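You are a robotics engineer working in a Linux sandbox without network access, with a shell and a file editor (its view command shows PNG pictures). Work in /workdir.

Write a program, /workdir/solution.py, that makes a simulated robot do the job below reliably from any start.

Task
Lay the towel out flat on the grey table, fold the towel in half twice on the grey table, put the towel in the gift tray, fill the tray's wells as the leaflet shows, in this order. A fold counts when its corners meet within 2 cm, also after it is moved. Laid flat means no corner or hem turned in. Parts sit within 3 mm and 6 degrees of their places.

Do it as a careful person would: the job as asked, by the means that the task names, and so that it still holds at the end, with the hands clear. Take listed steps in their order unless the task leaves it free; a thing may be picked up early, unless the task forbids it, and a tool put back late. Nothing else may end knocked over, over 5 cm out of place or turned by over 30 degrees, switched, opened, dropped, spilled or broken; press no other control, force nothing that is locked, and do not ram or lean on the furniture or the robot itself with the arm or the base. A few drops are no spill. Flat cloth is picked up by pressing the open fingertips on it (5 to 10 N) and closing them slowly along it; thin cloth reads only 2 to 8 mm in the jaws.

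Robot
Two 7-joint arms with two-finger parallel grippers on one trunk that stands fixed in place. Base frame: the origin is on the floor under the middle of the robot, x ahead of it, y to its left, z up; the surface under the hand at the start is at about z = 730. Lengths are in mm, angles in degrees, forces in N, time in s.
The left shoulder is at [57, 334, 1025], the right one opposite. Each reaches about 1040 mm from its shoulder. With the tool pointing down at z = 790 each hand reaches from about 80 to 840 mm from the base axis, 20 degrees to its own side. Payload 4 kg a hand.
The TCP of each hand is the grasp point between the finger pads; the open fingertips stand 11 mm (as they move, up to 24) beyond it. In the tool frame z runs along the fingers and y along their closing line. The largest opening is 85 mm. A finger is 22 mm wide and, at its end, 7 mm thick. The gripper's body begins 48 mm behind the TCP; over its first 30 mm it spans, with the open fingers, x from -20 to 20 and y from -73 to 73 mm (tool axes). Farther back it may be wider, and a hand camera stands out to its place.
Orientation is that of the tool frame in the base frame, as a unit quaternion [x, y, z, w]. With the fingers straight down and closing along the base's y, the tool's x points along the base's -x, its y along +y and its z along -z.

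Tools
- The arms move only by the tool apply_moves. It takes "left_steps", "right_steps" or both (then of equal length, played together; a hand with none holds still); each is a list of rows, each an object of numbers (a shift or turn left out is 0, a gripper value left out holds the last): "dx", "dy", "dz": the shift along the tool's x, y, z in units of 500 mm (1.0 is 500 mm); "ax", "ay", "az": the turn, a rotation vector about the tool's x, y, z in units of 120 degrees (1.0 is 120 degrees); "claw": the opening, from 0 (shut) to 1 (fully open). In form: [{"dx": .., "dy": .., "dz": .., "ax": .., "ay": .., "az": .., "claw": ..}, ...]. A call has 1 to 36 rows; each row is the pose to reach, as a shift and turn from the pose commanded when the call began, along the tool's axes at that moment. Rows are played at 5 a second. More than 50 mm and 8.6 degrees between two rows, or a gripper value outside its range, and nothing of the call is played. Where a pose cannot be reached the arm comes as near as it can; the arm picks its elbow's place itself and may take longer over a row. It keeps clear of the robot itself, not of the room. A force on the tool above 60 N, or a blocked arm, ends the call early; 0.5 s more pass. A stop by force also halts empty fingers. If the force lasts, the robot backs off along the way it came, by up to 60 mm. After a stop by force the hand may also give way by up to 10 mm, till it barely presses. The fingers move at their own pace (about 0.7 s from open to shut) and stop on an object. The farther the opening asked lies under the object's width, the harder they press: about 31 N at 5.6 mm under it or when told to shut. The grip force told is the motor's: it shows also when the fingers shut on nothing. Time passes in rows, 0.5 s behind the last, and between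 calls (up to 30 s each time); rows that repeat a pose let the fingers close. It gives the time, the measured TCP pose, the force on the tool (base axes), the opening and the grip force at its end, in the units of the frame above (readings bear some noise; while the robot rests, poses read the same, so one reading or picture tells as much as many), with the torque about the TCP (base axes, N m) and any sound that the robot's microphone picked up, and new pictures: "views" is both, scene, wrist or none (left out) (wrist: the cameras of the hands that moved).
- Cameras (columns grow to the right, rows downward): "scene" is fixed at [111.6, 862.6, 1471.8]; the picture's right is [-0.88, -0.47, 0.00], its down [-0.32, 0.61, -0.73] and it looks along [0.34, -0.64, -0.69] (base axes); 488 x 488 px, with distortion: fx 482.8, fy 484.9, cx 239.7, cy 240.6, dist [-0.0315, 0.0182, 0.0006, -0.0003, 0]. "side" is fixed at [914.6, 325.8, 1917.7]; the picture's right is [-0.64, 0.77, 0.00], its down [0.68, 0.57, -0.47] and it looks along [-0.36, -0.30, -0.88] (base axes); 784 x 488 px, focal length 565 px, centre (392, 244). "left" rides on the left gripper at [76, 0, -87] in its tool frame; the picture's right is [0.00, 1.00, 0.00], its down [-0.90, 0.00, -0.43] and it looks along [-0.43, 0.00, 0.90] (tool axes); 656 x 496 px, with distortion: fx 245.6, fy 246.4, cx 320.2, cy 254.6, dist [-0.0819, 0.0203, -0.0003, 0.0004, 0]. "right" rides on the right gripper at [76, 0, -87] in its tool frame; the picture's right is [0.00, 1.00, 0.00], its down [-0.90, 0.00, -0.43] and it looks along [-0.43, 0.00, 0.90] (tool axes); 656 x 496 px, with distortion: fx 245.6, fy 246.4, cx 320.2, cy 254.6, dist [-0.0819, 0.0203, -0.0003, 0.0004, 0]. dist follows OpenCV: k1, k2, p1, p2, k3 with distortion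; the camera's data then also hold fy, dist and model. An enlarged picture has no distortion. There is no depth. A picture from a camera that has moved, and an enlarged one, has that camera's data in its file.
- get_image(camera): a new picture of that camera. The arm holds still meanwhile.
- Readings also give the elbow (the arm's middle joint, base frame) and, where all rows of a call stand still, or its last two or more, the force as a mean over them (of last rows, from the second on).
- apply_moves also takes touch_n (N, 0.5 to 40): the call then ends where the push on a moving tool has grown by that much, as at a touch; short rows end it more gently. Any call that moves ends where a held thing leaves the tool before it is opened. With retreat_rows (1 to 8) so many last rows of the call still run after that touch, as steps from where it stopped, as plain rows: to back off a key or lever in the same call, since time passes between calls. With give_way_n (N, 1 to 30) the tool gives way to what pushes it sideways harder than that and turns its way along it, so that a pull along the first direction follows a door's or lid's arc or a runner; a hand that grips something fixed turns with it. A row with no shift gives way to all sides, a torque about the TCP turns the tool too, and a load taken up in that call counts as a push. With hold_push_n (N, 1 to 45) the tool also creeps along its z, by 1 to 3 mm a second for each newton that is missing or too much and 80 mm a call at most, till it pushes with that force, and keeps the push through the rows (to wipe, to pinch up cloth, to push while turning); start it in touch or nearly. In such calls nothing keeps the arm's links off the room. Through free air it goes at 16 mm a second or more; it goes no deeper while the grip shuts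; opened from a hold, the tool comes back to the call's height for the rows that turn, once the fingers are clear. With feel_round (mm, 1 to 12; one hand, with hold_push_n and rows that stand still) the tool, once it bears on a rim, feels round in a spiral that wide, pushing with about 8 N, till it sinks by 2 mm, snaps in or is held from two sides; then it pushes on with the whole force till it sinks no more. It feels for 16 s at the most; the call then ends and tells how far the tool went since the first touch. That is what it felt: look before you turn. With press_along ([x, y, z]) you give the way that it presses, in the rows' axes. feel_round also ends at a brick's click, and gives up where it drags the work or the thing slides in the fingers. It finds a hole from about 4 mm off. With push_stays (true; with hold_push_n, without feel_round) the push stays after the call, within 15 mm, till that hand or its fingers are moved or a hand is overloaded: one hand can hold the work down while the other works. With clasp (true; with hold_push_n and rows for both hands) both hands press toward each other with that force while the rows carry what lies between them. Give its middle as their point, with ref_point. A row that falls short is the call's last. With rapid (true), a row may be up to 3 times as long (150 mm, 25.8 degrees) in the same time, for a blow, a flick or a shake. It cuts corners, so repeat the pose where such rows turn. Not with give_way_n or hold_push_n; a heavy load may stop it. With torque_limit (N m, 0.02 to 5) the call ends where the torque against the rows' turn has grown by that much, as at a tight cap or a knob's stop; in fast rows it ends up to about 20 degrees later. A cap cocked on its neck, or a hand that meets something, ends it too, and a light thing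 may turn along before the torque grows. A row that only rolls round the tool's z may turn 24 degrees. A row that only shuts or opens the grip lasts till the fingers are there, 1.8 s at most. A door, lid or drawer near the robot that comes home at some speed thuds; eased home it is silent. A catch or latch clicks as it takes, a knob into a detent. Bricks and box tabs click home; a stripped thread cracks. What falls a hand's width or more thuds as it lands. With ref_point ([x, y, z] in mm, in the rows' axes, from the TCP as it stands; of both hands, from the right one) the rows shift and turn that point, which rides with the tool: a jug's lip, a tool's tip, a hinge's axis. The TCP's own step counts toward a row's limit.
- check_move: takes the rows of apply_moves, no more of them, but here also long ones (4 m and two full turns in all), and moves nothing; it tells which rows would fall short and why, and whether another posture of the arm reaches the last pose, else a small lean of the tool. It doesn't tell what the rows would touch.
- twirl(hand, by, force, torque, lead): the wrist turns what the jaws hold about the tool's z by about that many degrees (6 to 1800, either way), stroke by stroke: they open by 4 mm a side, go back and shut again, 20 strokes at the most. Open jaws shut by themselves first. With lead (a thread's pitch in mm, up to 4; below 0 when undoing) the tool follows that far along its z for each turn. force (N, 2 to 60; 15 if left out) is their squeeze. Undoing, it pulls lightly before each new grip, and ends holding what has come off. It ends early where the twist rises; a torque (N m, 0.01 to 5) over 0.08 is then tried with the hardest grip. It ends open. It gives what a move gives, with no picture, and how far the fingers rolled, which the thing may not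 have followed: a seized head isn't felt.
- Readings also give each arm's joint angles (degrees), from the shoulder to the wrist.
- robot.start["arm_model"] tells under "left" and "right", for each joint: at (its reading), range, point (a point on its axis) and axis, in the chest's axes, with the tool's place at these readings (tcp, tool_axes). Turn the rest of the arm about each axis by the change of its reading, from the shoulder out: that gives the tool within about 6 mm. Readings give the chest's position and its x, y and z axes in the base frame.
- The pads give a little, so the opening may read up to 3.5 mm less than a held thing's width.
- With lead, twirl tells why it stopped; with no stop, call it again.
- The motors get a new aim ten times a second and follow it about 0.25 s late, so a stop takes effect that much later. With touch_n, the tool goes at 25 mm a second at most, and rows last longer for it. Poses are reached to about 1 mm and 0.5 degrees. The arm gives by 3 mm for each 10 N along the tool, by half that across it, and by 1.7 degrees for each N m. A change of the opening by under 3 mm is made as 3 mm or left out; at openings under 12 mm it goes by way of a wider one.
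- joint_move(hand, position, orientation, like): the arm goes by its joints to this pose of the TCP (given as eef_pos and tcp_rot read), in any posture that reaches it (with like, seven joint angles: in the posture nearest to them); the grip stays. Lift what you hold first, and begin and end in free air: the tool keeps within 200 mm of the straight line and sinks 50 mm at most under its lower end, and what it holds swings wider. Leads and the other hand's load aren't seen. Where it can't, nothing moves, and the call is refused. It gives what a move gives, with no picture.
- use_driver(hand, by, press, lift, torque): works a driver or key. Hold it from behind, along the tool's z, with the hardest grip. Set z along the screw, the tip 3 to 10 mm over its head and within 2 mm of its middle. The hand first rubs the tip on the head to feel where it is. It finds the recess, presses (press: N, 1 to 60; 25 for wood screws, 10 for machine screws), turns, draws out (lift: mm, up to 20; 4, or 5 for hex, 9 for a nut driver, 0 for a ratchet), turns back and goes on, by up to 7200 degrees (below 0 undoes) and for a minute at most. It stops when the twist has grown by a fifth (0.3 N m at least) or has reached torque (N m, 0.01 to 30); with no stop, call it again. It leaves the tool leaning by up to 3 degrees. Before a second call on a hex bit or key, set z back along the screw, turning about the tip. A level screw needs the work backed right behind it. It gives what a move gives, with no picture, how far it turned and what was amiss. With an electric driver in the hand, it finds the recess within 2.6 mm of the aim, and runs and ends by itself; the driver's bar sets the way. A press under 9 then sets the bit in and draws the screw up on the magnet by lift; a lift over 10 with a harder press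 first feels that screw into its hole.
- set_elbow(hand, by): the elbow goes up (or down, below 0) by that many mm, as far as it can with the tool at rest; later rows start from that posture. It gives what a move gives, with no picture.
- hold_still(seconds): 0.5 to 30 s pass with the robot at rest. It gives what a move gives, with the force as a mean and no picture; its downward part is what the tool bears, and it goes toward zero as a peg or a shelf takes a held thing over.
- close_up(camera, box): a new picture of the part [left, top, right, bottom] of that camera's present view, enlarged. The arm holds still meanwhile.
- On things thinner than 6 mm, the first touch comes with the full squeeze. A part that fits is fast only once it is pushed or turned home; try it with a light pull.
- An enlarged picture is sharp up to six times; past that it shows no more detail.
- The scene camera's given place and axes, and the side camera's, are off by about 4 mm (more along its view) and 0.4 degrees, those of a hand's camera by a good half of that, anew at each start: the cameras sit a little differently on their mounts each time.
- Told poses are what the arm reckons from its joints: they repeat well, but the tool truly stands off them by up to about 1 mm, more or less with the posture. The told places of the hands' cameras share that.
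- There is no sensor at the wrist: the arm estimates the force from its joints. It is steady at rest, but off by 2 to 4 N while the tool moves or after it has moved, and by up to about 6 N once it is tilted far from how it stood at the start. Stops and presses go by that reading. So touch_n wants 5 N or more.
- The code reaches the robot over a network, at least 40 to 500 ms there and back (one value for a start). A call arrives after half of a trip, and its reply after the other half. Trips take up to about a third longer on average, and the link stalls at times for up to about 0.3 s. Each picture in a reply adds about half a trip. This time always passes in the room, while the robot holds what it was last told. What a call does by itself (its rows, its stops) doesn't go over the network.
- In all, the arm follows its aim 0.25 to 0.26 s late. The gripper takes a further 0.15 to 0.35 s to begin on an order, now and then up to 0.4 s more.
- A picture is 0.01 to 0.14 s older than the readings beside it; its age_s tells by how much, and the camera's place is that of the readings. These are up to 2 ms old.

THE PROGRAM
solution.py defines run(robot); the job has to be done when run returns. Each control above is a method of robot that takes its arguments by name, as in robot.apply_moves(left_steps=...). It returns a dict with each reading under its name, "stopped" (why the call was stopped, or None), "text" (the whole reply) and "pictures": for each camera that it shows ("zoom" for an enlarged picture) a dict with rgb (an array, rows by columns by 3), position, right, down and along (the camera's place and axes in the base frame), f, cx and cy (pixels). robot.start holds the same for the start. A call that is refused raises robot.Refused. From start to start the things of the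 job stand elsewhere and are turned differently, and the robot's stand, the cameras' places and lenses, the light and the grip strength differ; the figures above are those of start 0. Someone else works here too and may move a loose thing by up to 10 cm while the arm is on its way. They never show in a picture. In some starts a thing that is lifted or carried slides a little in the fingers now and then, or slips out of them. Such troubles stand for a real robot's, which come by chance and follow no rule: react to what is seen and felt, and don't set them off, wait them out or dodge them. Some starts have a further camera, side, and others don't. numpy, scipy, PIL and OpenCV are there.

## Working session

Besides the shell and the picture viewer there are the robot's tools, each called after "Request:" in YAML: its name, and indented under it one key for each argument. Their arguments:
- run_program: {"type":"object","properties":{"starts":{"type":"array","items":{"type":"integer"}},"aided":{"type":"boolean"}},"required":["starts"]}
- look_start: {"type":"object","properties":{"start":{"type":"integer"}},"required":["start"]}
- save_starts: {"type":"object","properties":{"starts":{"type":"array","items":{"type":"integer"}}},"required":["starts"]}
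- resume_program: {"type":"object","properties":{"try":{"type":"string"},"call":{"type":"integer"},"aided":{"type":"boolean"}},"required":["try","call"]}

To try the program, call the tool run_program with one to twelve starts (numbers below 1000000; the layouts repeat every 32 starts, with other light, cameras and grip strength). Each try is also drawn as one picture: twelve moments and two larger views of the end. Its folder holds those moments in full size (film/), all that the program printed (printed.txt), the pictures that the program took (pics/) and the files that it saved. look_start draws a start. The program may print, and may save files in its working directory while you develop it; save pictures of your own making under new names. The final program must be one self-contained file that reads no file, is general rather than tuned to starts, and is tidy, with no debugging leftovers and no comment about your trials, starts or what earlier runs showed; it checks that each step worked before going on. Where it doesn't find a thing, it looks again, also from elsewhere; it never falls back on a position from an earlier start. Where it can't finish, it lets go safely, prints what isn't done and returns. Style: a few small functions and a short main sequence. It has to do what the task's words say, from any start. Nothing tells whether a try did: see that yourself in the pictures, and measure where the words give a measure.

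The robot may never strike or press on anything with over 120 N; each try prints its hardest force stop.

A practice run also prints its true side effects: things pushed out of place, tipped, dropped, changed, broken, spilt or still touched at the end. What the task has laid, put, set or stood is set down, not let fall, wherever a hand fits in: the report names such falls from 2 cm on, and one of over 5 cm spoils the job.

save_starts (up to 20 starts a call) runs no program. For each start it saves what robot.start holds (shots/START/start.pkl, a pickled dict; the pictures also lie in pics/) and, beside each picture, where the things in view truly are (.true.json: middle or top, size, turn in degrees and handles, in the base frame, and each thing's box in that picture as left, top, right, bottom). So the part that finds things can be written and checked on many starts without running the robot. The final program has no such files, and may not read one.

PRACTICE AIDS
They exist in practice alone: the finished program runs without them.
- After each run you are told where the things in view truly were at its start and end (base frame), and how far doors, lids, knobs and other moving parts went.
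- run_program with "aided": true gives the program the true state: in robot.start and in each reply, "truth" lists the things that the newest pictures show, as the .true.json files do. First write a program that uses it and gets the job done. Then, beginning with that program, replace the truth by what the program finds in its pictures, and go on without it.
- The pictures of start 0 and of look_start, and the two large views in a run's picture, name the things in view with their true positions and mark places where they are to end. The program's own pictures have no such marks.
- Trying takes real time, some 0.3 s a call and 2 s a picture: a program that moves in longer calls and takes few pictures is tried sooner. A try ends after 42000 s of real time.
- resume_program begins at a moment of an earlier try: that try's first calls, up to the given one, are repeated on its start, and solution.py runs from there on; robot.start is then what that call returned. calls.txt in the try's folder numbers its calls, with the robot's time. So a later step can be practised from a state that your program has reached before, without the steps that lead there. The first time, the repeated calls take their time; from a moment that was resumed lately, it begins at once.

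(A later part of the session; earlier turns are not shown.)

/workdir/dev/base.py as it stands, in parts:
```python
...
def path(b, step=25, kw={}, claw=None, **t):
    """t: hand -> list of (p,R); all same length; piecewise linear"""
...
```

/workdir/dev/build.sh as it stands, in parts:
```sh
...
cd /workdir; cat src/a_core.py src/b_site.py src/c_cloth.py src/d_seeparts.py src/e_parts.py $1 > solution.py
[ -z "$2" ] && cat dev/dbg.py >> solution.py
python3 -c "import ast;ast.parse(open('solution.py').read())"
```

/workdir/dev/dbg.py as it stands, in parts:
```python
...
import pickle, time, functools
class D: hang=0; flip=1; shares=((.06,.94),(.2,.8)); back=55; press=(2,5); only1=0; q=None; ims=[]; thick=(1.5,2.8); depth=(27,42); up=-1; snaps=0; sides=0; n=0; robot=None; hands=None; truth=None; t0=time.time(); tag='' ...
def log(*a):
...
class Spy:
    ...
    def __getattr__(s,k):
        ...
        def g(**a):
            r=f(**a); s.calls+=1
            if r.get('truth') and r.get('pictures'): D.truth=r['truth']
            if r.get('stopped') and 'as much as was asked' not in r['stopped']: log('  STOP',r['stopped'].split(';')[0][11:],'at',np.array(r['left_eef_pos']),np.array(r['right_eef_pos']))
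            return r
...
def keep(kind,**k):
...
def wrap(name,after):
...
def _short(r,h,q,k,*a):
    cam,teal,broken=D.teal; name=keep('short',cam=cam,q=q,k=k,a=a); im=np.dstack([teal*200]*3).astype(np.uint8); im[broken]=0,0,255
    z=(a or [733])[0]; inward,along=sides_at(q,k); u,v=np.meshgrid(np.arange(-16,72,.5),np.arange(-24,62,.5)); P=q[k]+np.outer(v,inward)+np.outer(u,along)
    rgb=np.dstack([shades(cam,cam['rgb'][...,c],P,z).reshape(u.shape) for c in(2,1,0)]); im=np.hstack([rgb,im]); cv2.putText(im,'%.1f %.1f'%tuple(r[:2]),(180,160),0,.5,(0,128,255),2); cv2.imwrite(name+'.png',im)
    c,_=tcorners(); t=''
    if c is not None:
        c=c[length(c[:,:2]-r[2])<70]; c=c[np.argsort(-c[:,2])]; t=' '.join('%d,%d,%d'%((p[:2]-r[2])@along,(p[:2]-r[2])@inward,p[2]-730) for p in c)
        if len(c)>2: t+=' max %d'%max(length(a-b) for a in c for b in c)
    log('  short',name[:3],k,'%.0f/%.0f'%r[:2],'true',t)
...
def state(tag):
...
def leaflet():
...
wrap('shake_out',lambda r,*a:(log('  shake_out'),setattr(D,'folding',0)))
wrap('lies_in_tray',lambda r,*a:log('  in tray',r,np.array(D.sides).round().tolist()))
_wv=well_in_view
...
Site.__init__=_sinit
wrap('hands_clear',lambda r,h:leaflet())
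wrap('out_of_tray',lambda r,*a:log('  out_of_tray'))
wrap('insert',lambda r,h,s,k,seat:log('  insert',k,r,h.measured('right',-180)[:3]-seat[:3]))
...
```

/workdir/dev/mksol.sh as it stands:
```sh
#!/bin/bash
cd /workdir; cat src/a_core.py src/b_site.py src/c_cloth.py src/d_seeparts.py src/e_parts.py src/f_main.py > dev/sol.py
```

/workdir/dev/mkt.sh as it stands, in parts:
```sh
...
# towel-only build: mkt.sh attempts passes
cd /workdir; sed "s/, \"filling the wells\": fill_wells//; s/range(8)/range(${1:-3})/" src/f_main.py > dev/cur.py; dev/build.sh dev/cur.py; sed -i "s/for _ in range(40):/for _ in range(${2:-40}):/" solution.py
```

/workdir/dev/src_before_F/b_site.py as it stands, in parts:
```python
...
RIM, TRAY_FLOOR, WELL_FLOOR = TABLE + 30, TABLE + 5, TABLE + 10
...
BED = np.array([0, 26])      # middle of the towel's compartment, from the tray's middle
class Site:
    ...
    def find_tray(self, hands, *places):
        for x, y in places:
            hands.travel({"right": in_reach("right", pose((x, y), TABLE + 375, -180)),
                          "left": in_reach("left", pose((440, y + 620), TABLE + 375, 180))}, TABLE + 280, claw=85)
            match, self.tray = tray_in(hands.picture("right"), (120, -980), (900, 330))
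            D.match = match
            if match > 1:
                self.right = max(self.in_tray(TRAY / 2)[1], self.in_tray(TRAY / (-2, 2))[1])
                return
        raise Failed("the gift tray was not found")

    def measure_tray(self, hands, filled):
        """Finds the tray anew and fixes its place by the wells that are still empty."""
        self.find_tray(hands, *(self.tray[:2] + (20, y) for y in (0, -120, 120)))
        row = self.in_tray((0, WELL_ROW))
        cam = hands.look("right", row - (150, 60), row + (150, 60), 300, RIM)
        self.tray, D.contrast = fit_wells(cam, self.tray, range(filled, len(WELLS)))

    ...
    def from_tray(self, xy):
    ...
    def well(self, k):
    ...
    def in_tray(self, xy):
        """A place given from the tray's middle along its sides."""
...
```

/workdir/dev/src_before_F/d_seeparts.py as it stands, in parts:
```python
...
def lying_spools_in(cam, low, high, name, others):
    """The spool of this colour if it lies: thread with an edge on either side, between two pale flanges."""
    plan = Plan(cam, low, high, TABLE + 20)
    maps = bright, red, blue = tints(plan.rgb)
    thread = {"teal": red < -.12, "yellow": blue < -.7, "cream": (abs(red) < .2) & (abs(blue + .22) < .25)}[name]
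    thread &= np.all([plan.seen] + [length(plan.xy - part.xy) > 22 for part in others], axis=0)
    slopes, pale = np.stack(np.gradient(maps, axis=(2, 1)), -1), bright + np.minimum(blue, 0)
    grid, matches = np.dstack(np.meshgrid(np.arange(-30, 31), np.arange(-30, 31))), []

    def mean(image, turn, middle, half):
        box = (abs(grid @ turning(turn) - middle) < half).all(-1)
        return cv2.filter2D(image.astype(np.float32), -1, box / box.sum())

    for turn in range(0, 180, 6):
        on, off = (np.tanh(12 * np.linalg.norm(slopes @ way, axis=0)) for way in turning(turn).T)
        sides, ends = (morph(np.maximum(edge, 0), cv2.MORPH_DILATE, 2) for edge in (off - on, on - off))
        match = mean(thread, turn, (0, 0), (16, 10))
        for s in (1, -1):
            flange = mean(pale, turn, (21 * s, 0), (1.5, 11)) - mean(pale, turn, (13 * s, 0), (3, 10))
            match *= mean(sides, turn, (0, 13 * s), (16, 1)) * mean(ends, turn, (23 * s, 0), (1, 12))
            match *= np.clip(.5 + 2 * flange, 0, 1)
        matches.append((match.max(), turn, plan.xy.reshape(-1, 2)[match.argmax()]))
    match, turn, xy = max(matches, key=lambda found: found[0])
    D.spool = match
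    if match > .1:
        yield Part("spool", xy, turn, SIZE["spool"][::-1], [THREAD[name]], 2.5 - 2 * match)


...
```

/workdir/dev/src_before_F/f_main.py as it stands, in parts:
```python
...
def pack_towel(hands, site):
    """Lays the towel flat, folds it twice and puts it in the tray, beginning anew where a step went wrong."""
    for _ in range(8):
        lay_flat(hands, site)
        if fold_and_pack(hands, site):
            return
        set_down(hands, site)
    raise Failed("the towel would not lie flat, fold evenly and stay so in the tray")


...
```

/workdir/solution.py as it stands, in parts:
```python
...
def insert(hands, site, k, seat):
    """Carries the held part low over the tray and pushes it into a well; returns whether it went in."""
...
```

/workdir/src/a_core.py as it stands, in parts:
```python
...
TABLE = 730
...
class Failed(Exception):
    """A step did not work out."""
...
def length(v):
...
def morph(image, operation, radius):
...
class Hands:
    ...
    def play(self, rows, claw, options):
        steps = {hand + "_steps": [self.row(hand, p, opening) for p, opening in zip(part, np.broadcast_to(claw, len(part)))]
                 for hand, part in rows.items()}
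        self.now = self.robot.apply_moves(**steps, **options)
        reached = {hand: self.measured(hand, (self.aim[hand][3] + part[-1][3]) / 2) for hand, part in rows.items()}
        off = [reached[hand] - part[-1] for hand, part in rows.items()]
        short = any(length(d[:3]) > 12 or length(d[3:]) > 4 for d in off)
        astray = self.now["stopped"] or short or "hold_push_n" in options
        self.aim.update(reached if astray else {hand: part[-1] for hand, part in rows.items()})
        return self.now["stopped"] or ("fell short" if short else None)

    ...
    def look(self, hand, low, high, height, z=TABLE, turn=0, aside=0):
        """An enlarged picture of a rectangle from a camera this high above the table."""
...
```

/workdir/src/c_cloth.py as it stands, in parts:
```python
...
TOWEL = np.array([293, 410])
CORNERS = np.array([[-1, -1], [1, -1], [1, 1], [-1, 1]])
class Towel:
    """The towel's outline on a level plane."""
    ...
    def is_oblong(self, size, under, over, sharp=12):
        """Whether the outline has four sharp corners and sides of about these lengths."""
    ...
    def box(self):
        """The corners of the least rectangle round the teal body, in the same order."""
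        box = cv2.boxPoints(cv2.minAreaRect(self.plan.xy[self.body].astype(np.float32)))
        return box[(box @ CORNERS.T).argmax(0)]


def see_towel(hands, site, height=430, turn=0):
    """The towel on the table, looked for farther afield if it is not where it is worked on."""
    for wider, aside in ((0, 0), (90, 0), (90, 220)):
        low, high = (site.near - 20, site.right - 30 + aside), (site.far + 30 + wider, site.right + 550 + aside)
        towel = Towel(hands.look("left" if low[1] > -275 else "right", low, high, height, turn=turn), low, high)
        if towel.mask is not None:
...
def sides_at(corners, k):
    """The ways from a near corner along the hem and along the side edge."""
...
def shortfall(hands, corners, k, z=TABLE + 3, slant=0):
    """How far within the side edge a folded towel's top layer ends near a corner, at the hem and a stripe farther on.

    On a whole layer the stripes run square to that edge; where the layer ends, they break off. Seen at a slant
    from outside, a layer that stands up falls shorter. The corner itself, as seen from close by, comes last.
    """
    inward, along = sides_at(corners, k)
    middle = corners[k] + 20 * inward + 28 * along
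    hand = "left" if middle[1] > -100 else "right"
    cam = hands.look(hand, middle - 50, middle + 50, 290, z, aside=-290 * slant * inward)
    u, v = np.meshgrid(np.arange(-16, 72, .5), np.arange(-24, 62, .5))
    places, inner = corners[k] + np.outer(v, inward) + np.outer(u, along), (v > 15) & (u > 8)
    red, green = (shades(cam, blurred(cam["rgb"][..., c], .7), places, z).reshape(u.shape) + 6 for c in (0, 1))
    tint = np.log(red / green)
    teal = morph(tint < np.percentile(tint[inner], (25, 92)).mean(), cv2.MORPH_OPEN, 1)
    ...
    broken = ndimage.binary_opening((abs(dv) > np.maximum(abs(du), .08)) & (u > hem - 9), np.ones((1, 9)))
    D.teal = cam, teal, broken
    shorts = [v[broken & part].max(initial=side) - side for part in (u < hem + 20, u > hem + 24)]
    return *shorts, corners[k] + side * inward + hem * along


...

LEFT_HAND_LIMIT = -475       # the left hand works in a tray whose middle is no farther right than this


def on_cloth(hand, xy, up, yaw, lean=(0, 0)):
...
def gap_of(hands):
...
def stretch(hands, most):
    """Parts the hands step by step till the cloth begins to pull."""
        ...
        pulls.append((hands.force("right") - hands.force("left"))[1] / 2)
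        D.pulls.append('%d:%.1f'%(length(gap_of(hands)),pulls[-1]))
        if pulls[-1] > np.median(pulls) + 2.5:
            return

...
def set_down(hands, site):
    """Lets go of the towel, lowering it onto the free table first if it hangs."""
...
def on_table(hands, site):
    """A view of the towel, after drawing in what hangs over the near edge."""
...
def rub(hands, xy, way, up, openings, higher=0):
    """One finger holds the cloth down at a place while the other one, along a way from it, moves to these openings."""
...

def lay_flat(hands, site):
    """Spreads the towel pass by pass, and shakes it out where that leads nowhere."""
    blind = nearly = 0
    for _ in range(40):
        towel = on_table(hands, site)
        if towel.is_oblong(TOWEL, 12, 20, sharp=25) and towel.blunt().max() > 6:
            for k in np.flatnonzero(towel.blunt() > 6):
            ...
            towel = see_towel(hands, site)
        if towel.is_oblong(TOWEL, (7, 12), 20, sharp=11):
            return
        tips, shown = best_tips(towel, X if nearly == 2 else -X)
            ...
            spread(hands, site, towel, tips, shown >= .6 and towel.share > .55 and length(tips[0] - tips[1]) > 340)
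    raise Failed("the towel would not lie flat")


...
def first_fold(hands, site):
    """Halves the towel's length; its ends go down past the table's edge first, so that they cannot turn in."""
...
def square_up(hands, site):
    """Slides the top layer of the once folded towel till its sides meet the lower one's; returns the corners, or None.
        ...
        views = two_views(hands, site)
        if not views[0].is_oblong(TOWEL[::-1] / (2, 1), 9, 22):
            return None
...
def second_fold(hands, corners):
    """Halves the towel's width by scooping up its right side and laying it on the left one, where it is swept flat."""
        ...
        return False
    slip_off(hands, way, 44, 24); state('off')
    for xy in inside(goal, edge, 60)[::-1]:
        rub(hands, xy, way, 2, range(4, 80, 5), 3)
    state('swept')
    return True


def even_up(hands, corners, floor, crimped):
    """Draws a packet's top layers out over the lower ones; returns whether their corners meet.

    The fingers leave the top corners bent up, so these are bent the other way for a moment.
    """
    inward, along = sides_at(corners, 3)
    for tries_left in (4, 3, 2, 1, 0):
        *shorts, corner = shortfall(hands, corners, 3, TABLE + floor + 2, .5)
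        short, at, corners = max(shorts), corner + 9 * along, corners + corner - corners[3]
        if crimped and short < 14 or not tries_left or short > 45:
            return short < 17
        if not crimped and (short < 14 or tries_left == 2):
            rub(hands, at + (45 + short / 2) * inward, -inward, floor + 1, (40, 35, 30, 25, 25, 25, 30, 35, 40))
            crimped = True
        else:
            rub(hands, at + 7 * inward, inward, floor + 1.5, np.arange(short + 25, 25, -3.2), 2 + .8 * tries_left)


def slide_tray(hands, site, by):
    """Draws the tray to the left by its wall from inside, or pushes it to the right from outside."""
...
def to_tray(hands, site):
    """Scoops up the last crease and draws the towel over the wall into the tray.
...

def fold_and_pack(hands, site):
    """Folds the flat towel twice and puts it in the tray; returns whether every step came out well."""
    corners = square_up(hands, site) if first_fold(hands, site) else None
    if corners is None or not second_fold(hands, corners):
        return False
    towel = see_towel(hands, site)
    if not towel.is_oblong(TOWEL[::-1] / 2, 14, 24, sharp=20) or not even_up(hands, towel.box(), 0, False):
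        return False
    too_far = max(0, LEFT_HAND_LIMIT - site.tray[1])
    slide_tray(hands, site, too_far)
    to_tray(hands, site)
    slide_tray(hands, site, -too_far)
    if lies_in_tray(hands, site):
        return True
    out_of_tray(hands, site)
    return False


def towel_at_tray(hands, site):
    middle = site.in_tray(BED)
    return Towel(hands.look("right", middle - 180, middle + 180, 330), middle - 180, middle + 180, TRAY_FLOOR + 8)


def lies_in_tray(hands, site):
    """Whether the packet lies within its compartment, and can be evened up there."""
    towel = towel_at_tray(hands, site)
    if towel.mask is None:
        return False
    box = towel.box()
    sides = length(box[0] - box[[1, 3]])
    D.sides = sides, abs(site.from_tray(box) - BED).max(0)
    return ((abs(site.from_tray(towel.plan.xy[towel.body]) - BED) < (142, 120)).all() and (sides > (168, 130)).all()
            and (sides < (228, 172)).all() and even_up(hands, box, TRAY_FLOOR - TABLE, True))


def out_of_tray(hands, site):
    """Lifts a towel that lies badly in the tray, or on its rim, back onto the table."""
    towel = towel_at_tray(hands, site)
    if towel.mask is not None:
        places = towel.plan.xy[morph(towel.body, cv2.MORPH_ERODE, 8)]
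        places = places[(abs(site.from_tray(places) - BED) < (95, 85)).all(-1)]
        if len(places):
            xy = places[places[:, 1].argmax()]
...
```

```bash
cd /workdir; cp -r src dev/src_before_G; python3 - <<'E'
import re
def sub(f,a,b):
    s=open(f).read(); assert s.count(a)==1,(f,a,s.count(a)); open(f,'w').write(s.replace(a,b))
A,B,C,Dd,F='src/a_core.py','src/b_site.py','src/c_cloth.py','src/d_seeparts.py','src/f_main.py'
sub(A,'''        self.now = self.robot.apply_moves(**steps, **options)
''','''        try:
            self.now = self.robot.apply_moves(**steps, **options)
        except self.robot.Refused as refusal:
            return f"refused: {refusal}"
''')
sub(B,'            D.match = match\n','')
sub(B,'self.tray, D.contrast = fit_wells','self.tray, _ = fit_wells')
sub(Dd,'    D.spool = match\n','')
sub(C,"        D.pulls.append('%d:%.1f'%(length(gap_of(hands)),pulls[-1]))\n",'')
sub(C,'    D.teal = cam, teal, broken\n','')
sub(C,"; state('off')",'')
sub(C,"    state('swept')\n",'')
sub(C,'''        return box[(box @ CORNERS.T).argmax(0)]
''','''        return box[(box @ CORNERS.T).argmax(0)]

    def has_flap(self):
        """Whether part of a packet's top is turned back, so that its stripes cross the others."""
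        _, along = sides_at(self.box(), 0)
        real, imag, total = (image[morph(self.body, cv2.MORPH_ERODE, 8)] for image in self.grain)
        return total[((real - 1j * imag) * (along @ (1, 1j)) ** 2).real < 0].sum() > .12 * total.sum()
''')
sub(C,'''def lay_flat(hands, site):
    """Spreads the towel pass by pass, and shakes it out where that leads nowhere."""
    blind = nearly = 0
    for _ in range(40):
        towel = on_table(hands, site)
''','''def lay_flat(hands, site, afresh):
    """Spreads the towel pass by pass, at least once if afresh, and shakes it out where that leads nowhere."""
    blind = nearly = 0
    for passes in itertools.count():
        if hands.now["clock"] > PATIENCE:
            raise Failed("the towel would not lie flat and fold evenly")
        towel = on_table(hands, site)
''')
sub(C,'''        if towel.is_oblong(TOWEL, (7, 12), 20, sharp=11):
''','''        if towel.is_oblong(TOWEL, (7, 12), 20, sharp=11) and (passes or not afresh):
''')
sub(C,'''    raise Failed("the towel would not lie flat")
''','')
sub(C,'''LEFT_HAND_LIMIT = -475       # the left hand works in a tray whose middle is no farther right than this
''','''LEFT_HAND_LIMIT = -475       # the left hand works in a tray whose middle is no farther right than this
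PATIENCE = 3000              # s, after which the towel is not spread again
''')
sub(C,'is_oblong(TOWEL[::-1] / (2, 1), 9, 22)','is_oblong(TOWEL[::-1] / (2, 1), (9, 13), 22)')
s=open(C).read()
i=s.index('def even_up'); j=s.index('def slide_tray')
s=s[:i]+'''def even_up(hands, corners, floor, crimped):
    """Draws a packet's top layers out over the lower ones; returns whether their corners meet.

    The fingers leave the top corners bent up, so these are bent the other way for a moment.
    """
    (inward, along), first = sides_at(corners, 3), corners[3]
    for higher in (5.2, 4.2, 3.4, 2.8, 2.8, 2.8, None):
        *shorts, corner = shortfall(hands, corners, 3, TABLE + floor + 2, .5)
        short, at, corners = max(shorts), corner + 9 * along, corners + corner - corners[3]
        if crimped and short < 13.5 or higher is None or short > 45 or (first - corner) @ inward > 30:
            return short < 15.5
        if not crimped and (short < 13.5 or higher < 4):
            rub(hands, at + (45 + short / 2) * inward, -inward, floor + 1, (40, 35, 30, 25, 25, 25, 30, 35, 40))
            crimped = True
        else:
            rub(hands, at + 7 * inward, inward, floor + .3, np.arange(short + 25, 25, -3.2), higher)


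'''+s[j:]
i=s.index('def fold_and_pack'); j=s.index('def out_of_tray')
s=s[:i]+'''def towel_at_tray(hands, site):
    middle = site.in_tray(BED)
    return Towel(hands.look("right", middle - 180, middle + 180, 330), middle - 180, middle + 180, TRAY_FLOOR + 8)


def packet_in_tray(hands, site):
    """The packet's corners if it lies whole and smooth within its compartment, else None."""
    towel = towel_at_tray(hands, site)
    if towel.mask is None or towel.has_flap():
        return None
    box, inside = towel.box(), abs(site.from_tray(towel.plan.xy[towel.body]) - BED) < (142, 120)
    sides = length(box[0] - box[[1, 3]])
    return box if inside.all() and (sides > (168, 130)).all() and (sides < (228, 172)).all() else None


def settles_in_tray(hands, site):
    """Evens the packet up in the tray; returns whether it lies well."""
    corners = packet_in_tray(hands, site)
    if corners is None or not even_up(hands, corners, TRAY_FLOOR - TABLE, True):
        return False
    return packet_in_tray(hands, site) is not None


'''+s[j:]
s=s.rstrip('\n')+'''


def fold_and_pack(hands, site):
    """Folds the flat towel twice and puts it in the tray; returns what went wrong, or None."""
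    if not first_fold(hands, site):
        return "the hands did not hold the towel through the first fold"
    corners = square_up(hands, site)
    if corners is None:
        return "the first fold came out uneven"
    if not second_fold(hands, corners):
        return "the hands did not hold the towel through the second fold"
    towel = see_towel(hands, site)
    if not towel.is_oblong(TOWEL[::-1] / 2, 14, 24, sharp=20) or towel.has_flap():
        return "the second fold came out askew"
    if not even_up(hands, towel.box(), 0, False):
        return "the corners did not meet in the second fold"
    too_far = max(0, LEFT_HAND_LIMIT - site.tray[1])
    slide_tray(hands, site, too_far)
    to_tray(hands, site)
    slide_tray(hands, site, -too_far)
    if not settles_in_tray(hands, site):
        out_of_tray(hands, site)
        return "the folds came apart on the way to the tray"


'''
open(C,'w').write(s)
sub(F,'''    for _ in range(8):
        lay_flat(hands, site)
        if fold_and_pack(hands, site):
            return
        set_down(hands, site)
    raise Failed("the towel would not lie flat, fold evenly and stay so in the tray")
''','''    lay_flat(hands, site, False)
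    while trouble := fold_and_pack(hands, site):
        print(f"Beginning anew at {hands.now['clock']:.0f} s: {trouble}.")
        set_down(hands, site)
        lay_flat(hands, site, True)
''')
G='dev/dbg.py'
sub(G,'class D: ','class D: match=0; contrast=0; spool=0; ')
sub(G,"cam,teal,broken=D.teal; name=keep('short',cam=cam,q=q,k=k,a=a); im=np.dstack([teal*200]*3).astype(np.uint8); im[broken]=0,0,255","cam=D.zoom; name=keep('short',cam=cam,q=q,k=k,a=a)")
sub(G,"im=np.hstack([rgb,im]); cv2.putText(im,'%.1f %.1f'%tuple(r[:2]),(180,160)","im=rgb.copy(); cv2.putText(im,'%.1f %.1f'%tuple(r[:2]),(10,160)")
sub(G,"            if r.get('truth') and r.get('pictures')","            if k=='close_up': D.zoom=r['pictures']['zoom']\n            if r.get('truth') and r.get('pictures')")
sub(G,"wrap('lies_in_tray',lambda r,*a:log('  in tray',r,np.array(D.sides).round().tolist()))","wrap('settles_in_tray',lambda r,*a:log('  in tray',r))")
sub(G,"wrap('hands_clear',lambda r,h:leaflet())\n","")
E
grep -n 'D\.\|log(\|state(' src/*.py; cat dev/r2.py dev/yh.py dev/zh.py; cat dev/lf.py; python3 --version
```

```text
src/a_core.py:163:    r, g, b = np.moveaxis(np.log(blurred(rgb, .8) + 6), -1, 0)
src/a_core.py:166:        grey = (abs(maps[1]) < .3) & (abs(maps[2]) < .3) & (g > np.log(50))
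src/c_cloth.py:126:    tint = np.log(red / green)
def run(robot):
    h=Hands(robot); site=site_of(*SITE); D.folding=1; D.ims=[]; state('0')
    even_up(h,see_towel(h,site).box(),0,False)
    to_tray(h,site); lies_in_tray(h,site)
    snap('b',(*site.in_tray(BED),740),330,'side')
def site_of(x,y):
    s=Site.__new__(Site); s.tray=np.array([x,y,0.]); s.right,s.far=y+143,x+153; s.near=x-190; s.left=y+845; s.middle=np.array([(s.near+s.far)/2,min(340,s.right+245)]); return s
def cs():
    D.truth=D.robot.get_image(camera='scene').get('truth'); return tcorners()[0]
def short_of(w): return np.hypot(57, 5.5) - np.sqrt(57 ** 2 - (w / 2 - 5.5) ** 2)
def widths(c):
    """hem lengths (top,bottom)"""
    w=np.array([length((c[0]-c[3])[:2]),length((c[1]-c[2])[:2])]); return w[::-1] if D.flip else w
def go(h,path,step=25,wait=0):
    r=lead(h,[(*p,0*X) for p in path],step,rigid=True)
    if wait: h.move({k:h.aim[k] for k in BOTH},wait=wait)
    return r
def mid(h): return (h.aim['left'][:2]+h.aim['right'][:2])/2
def slip(h,way):
    shares = np.array([.25, .5, .75, 1, 1, 1])
    h.play({hand: [shifted(h.aim[hand], 18 * t * way) for t in shares] for hand in BOTH}, 4 + 32 * shares, {}); h.lift(BOTH, 70, step=20)
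def rep(h,tag,two):
    c=cs()
    if c is None: return log('  L',tag,'no truth')
    g=unit(gap_of(h)); F=np.array([[*g,0],[*across(g),0],[0,0,1]]); m=(h.aim['left'][:3]+h.aim['right'][:3])/2; q=(c-m)@F.T
    if two: log('  L',tag,*['%d,%d,%d'%tuple(v) for v in (q-q.mean(0)).round()],'max %d'%max(length(a-b) for a in c for b in c),'w',h.width('left'),h.width('right'))
    else: log('  L',tag,*['%d,%d,%d'%tuple((q[i]-q[j]).round()) for i,j in((0,1),(3,2))],'w',h.width('left'),h.width('right'))
def land(h,way,goal,hang,P,tag,SLIP=18,OPEN=36,TILT=0,taut=1.,pic=1):
    gap=gap_of(h)*taut; m=mid(h); square=length(gap)*(Y*np.sign(gap[1]) if way[0] else X*np.sign(gap[0])); turn=nearest(bearing(square)-bearing(gap),0)
    go(h,[(m,hang/2,gap)]+[(m,hang,turning(t*turn)@gap) for t in((0,.33,.67,1) if abs(turn)>30 else (1,))],wait=3); rep(h,'hang '+tag,tag!='1')
    if pic: snap('hang',(*m,730+hang/2),330)
    P=[(goal-way*b,up,square,way*(TILT if b<100 else 0)) for b,up in P]
    lead(h,P[:1],rigid=True); h.move({k:h.aim[k] for k in BOTH},wait=10); lead(h,P[1:],18,rigid=True)
    shares=np.array([.25,.5,.75,1,1,1]); h.play({k:[shifted(h.aim[k],SLIP*t*way) for t in shares] for k in BOTH},4+OPEN*shares,{}); h.lift(BOTH,70,step=20); rep(h,'laid '+tag,tag!='1')
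def shut(h,ways,o):
    h.travel({k:shifted(w[0],z=45) for k,w in ways.items()},claw=o[0])
    h.move({k:[shifted(w[0],z=u) for u in(22,8,3,0)] for k,w in ways.items()},step=25,wait=2); F=[round(h.force(k)[2]) for k in ways]
    h.play({k:w[1:] for k,w in ways.items()},o[1:],{}); h.grip(ways,0); log('  shut F',F,'w',[h.width(k) for k in ways])
import sys,re,glob
run=sys.argv[1]; only=sys.argv[2].split(',') if len(sys.argv)>2 else None
for d in sorted(glob.glob(f'/workdir/runs/{run}_start*'),key=lambda d:int(d.split('start')[1])):
    s=d.split('start')[1]
    if only and s not in only: continue
    out=[];n=0;fold=0
    for l in open(d+'/log.txt'):
        l=re.sub(r'\s+',' ',l.strip()); t,_,l=l.partition(' ')
        if l.startswith('hem '): n+=1; fold=0
        elif l.startswith('shake_out'): out.append('sh'); fold=0
        elif l.startswith('smooth'): out.append('sm')
        elif l.startswith('views'):
            m=re.match(r'views #(\d+) (\[.*?\]) open (\S+) ?(.*)',l)
            if not fold: out.append('\n  %d passes'%n); n=0
            fold=1
            if m and float(m[3])>.7: out.append('FLAT'+m[2].replace(' ','')+m[3])
            elif m: out.append('| #%s %s'%(m[1],m[4].split(' true')[0]))
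        elif l.startswith('short'):
            m=re.match(r'short \S+ (\d) (\S+) true (.*)',l)
            if not m: out.append(l); continue
            if 'max' in m[3]: out.append('%s=%s'%(m[2],m[3].split('max ')[1])); last=m[3].split(' max')[0]
            else: out.append(m[2])
        elif l.startswith('pinch') and fold: out.append('w'+'/'.join('%.0f'%float(x) for x in re.findall(r'w (\S+)',l)))
        elif l.startswith('C swept'): out.append('\n   ')
        elif l.startswith('even'): out.append('(%s) %s;'%(last,l[5:].replace('True','ok').replace('False','NO')))
        elif l.startswith('in tray'): out.append('tray' if 'True' in l or ' 1 ' in l else l)
        elif l.startswith(('SHORT','CRASH')): out.append('\n  '+l[:170]+'\n  ')
        elif l.startswith('STOP'): out.append('STOP' if 'held thing' in l else '\n  '+l[:150]+'\n  ')
        elif l.startswith(('fold2','out_of','drawn False','fill','fish','stand_up','grasp failed')): out.append(l[:40])
        elif l.startswith('END'): out.append(('%d passes '%n if n else '')+'END %ss/%s'%(t,l.split()[-1]))
    print(s,' '.join(out))
Python 3.13.15
```

```bash
cd /workdir; python3 - <<'E'
def sub(f,a,b):
    s=open(f).read(); assert s.count(a)==1,(f,a,s.count(a)); open(f,'w').write(s.replace(a,b))
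C='src/c_cloth.py'
sub(C,'''        if hands.now["clock"] > PATIENCE:
            raise Failed("the towel would not lie flat and fold evenly")
        towel = on_table''','''        towel = on_table''')
sub(C,'''(passes or not afresh):
            return
''','''(passes or not afresh):
            return
        if hands.now["clock"] > PATIENCE:
            raise Failed("the towel would not lie flat and fold evenly")
''')
E
dev/build.sh src/f_main.py nodebug; python3 -m pyflakes solution.py 2>&1 | head; awk 'length>120{print FILENAME": "FNR": "length}' solution.py | wc -l; awk 'length>128{print FNR": "length}' solution.py
cat > dev/names.py <<'E'
import ast,builtins,sys
src=open('/workdir/solution.py').read(); t=ast.parse(src)
defined=set(dir(builtins))
for n in ast.walk(t):
    if isinstance(n,(ast.FunctionDef,ast.ClassDef)): defined.add(n.name)
    if isinstance(n,ast.Name) and isinstance(n.ctx,ast.Store): defined.add(n.id)
    if isinstance(n,ast.arg): defined.add(n.arg)
    if isinstance(n,ast.alias): defined.add((n.asname or n.name).split('.')[0])
    if isinstance(n,ast.ExceptHandler) and n.name: defined.add(n.name)
used={n.id for n in ast.walk(t) if isinstance(n,ast.Name) and isinstance(n.ctx,ast.Load)}
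attrs={n.attr for n in ast.walk(t) if isinstance(n,ast.Attribute)}
print('undefined',used-defined)
print('unused',[n.name for n in ast.walk(t) if isinstance(n,ast.FunctionDef) and n.name not in used|attrs and n.name not in('run','__init__')],[x.id for n in t.body if isinstance(n,ast.Assign) for x in ast.walk(n.targets[0]) if isinstance(x,ast.Name) and x.id not in used])
E
python3 dev/names.py; python3 - <<'E'
import pickle,sys; sys.path.insert(0,'/workdir'); import solution as S
for f in ('139_start74/s22','139_start74/s27','135_start67/s25','139_start66/s32'):
    d=pickle.load(open(f'/workdir/runs/{f}_towel.pkl','rb')); print(f,S.Towel(d['cam'],*d['args']).has_flap())
E
rm -rf __pycache__; df -h /workdir | tail -1
```

```text
python3.13: No module named pyflakes
11
1415: 130
undefined set()
unused [] []
139_start74/s22 True
139_start74/s27 False
135_start67/s25 False
139_start66/s32 False
/dev/vda        252G  7.8G   74G  10% /
```

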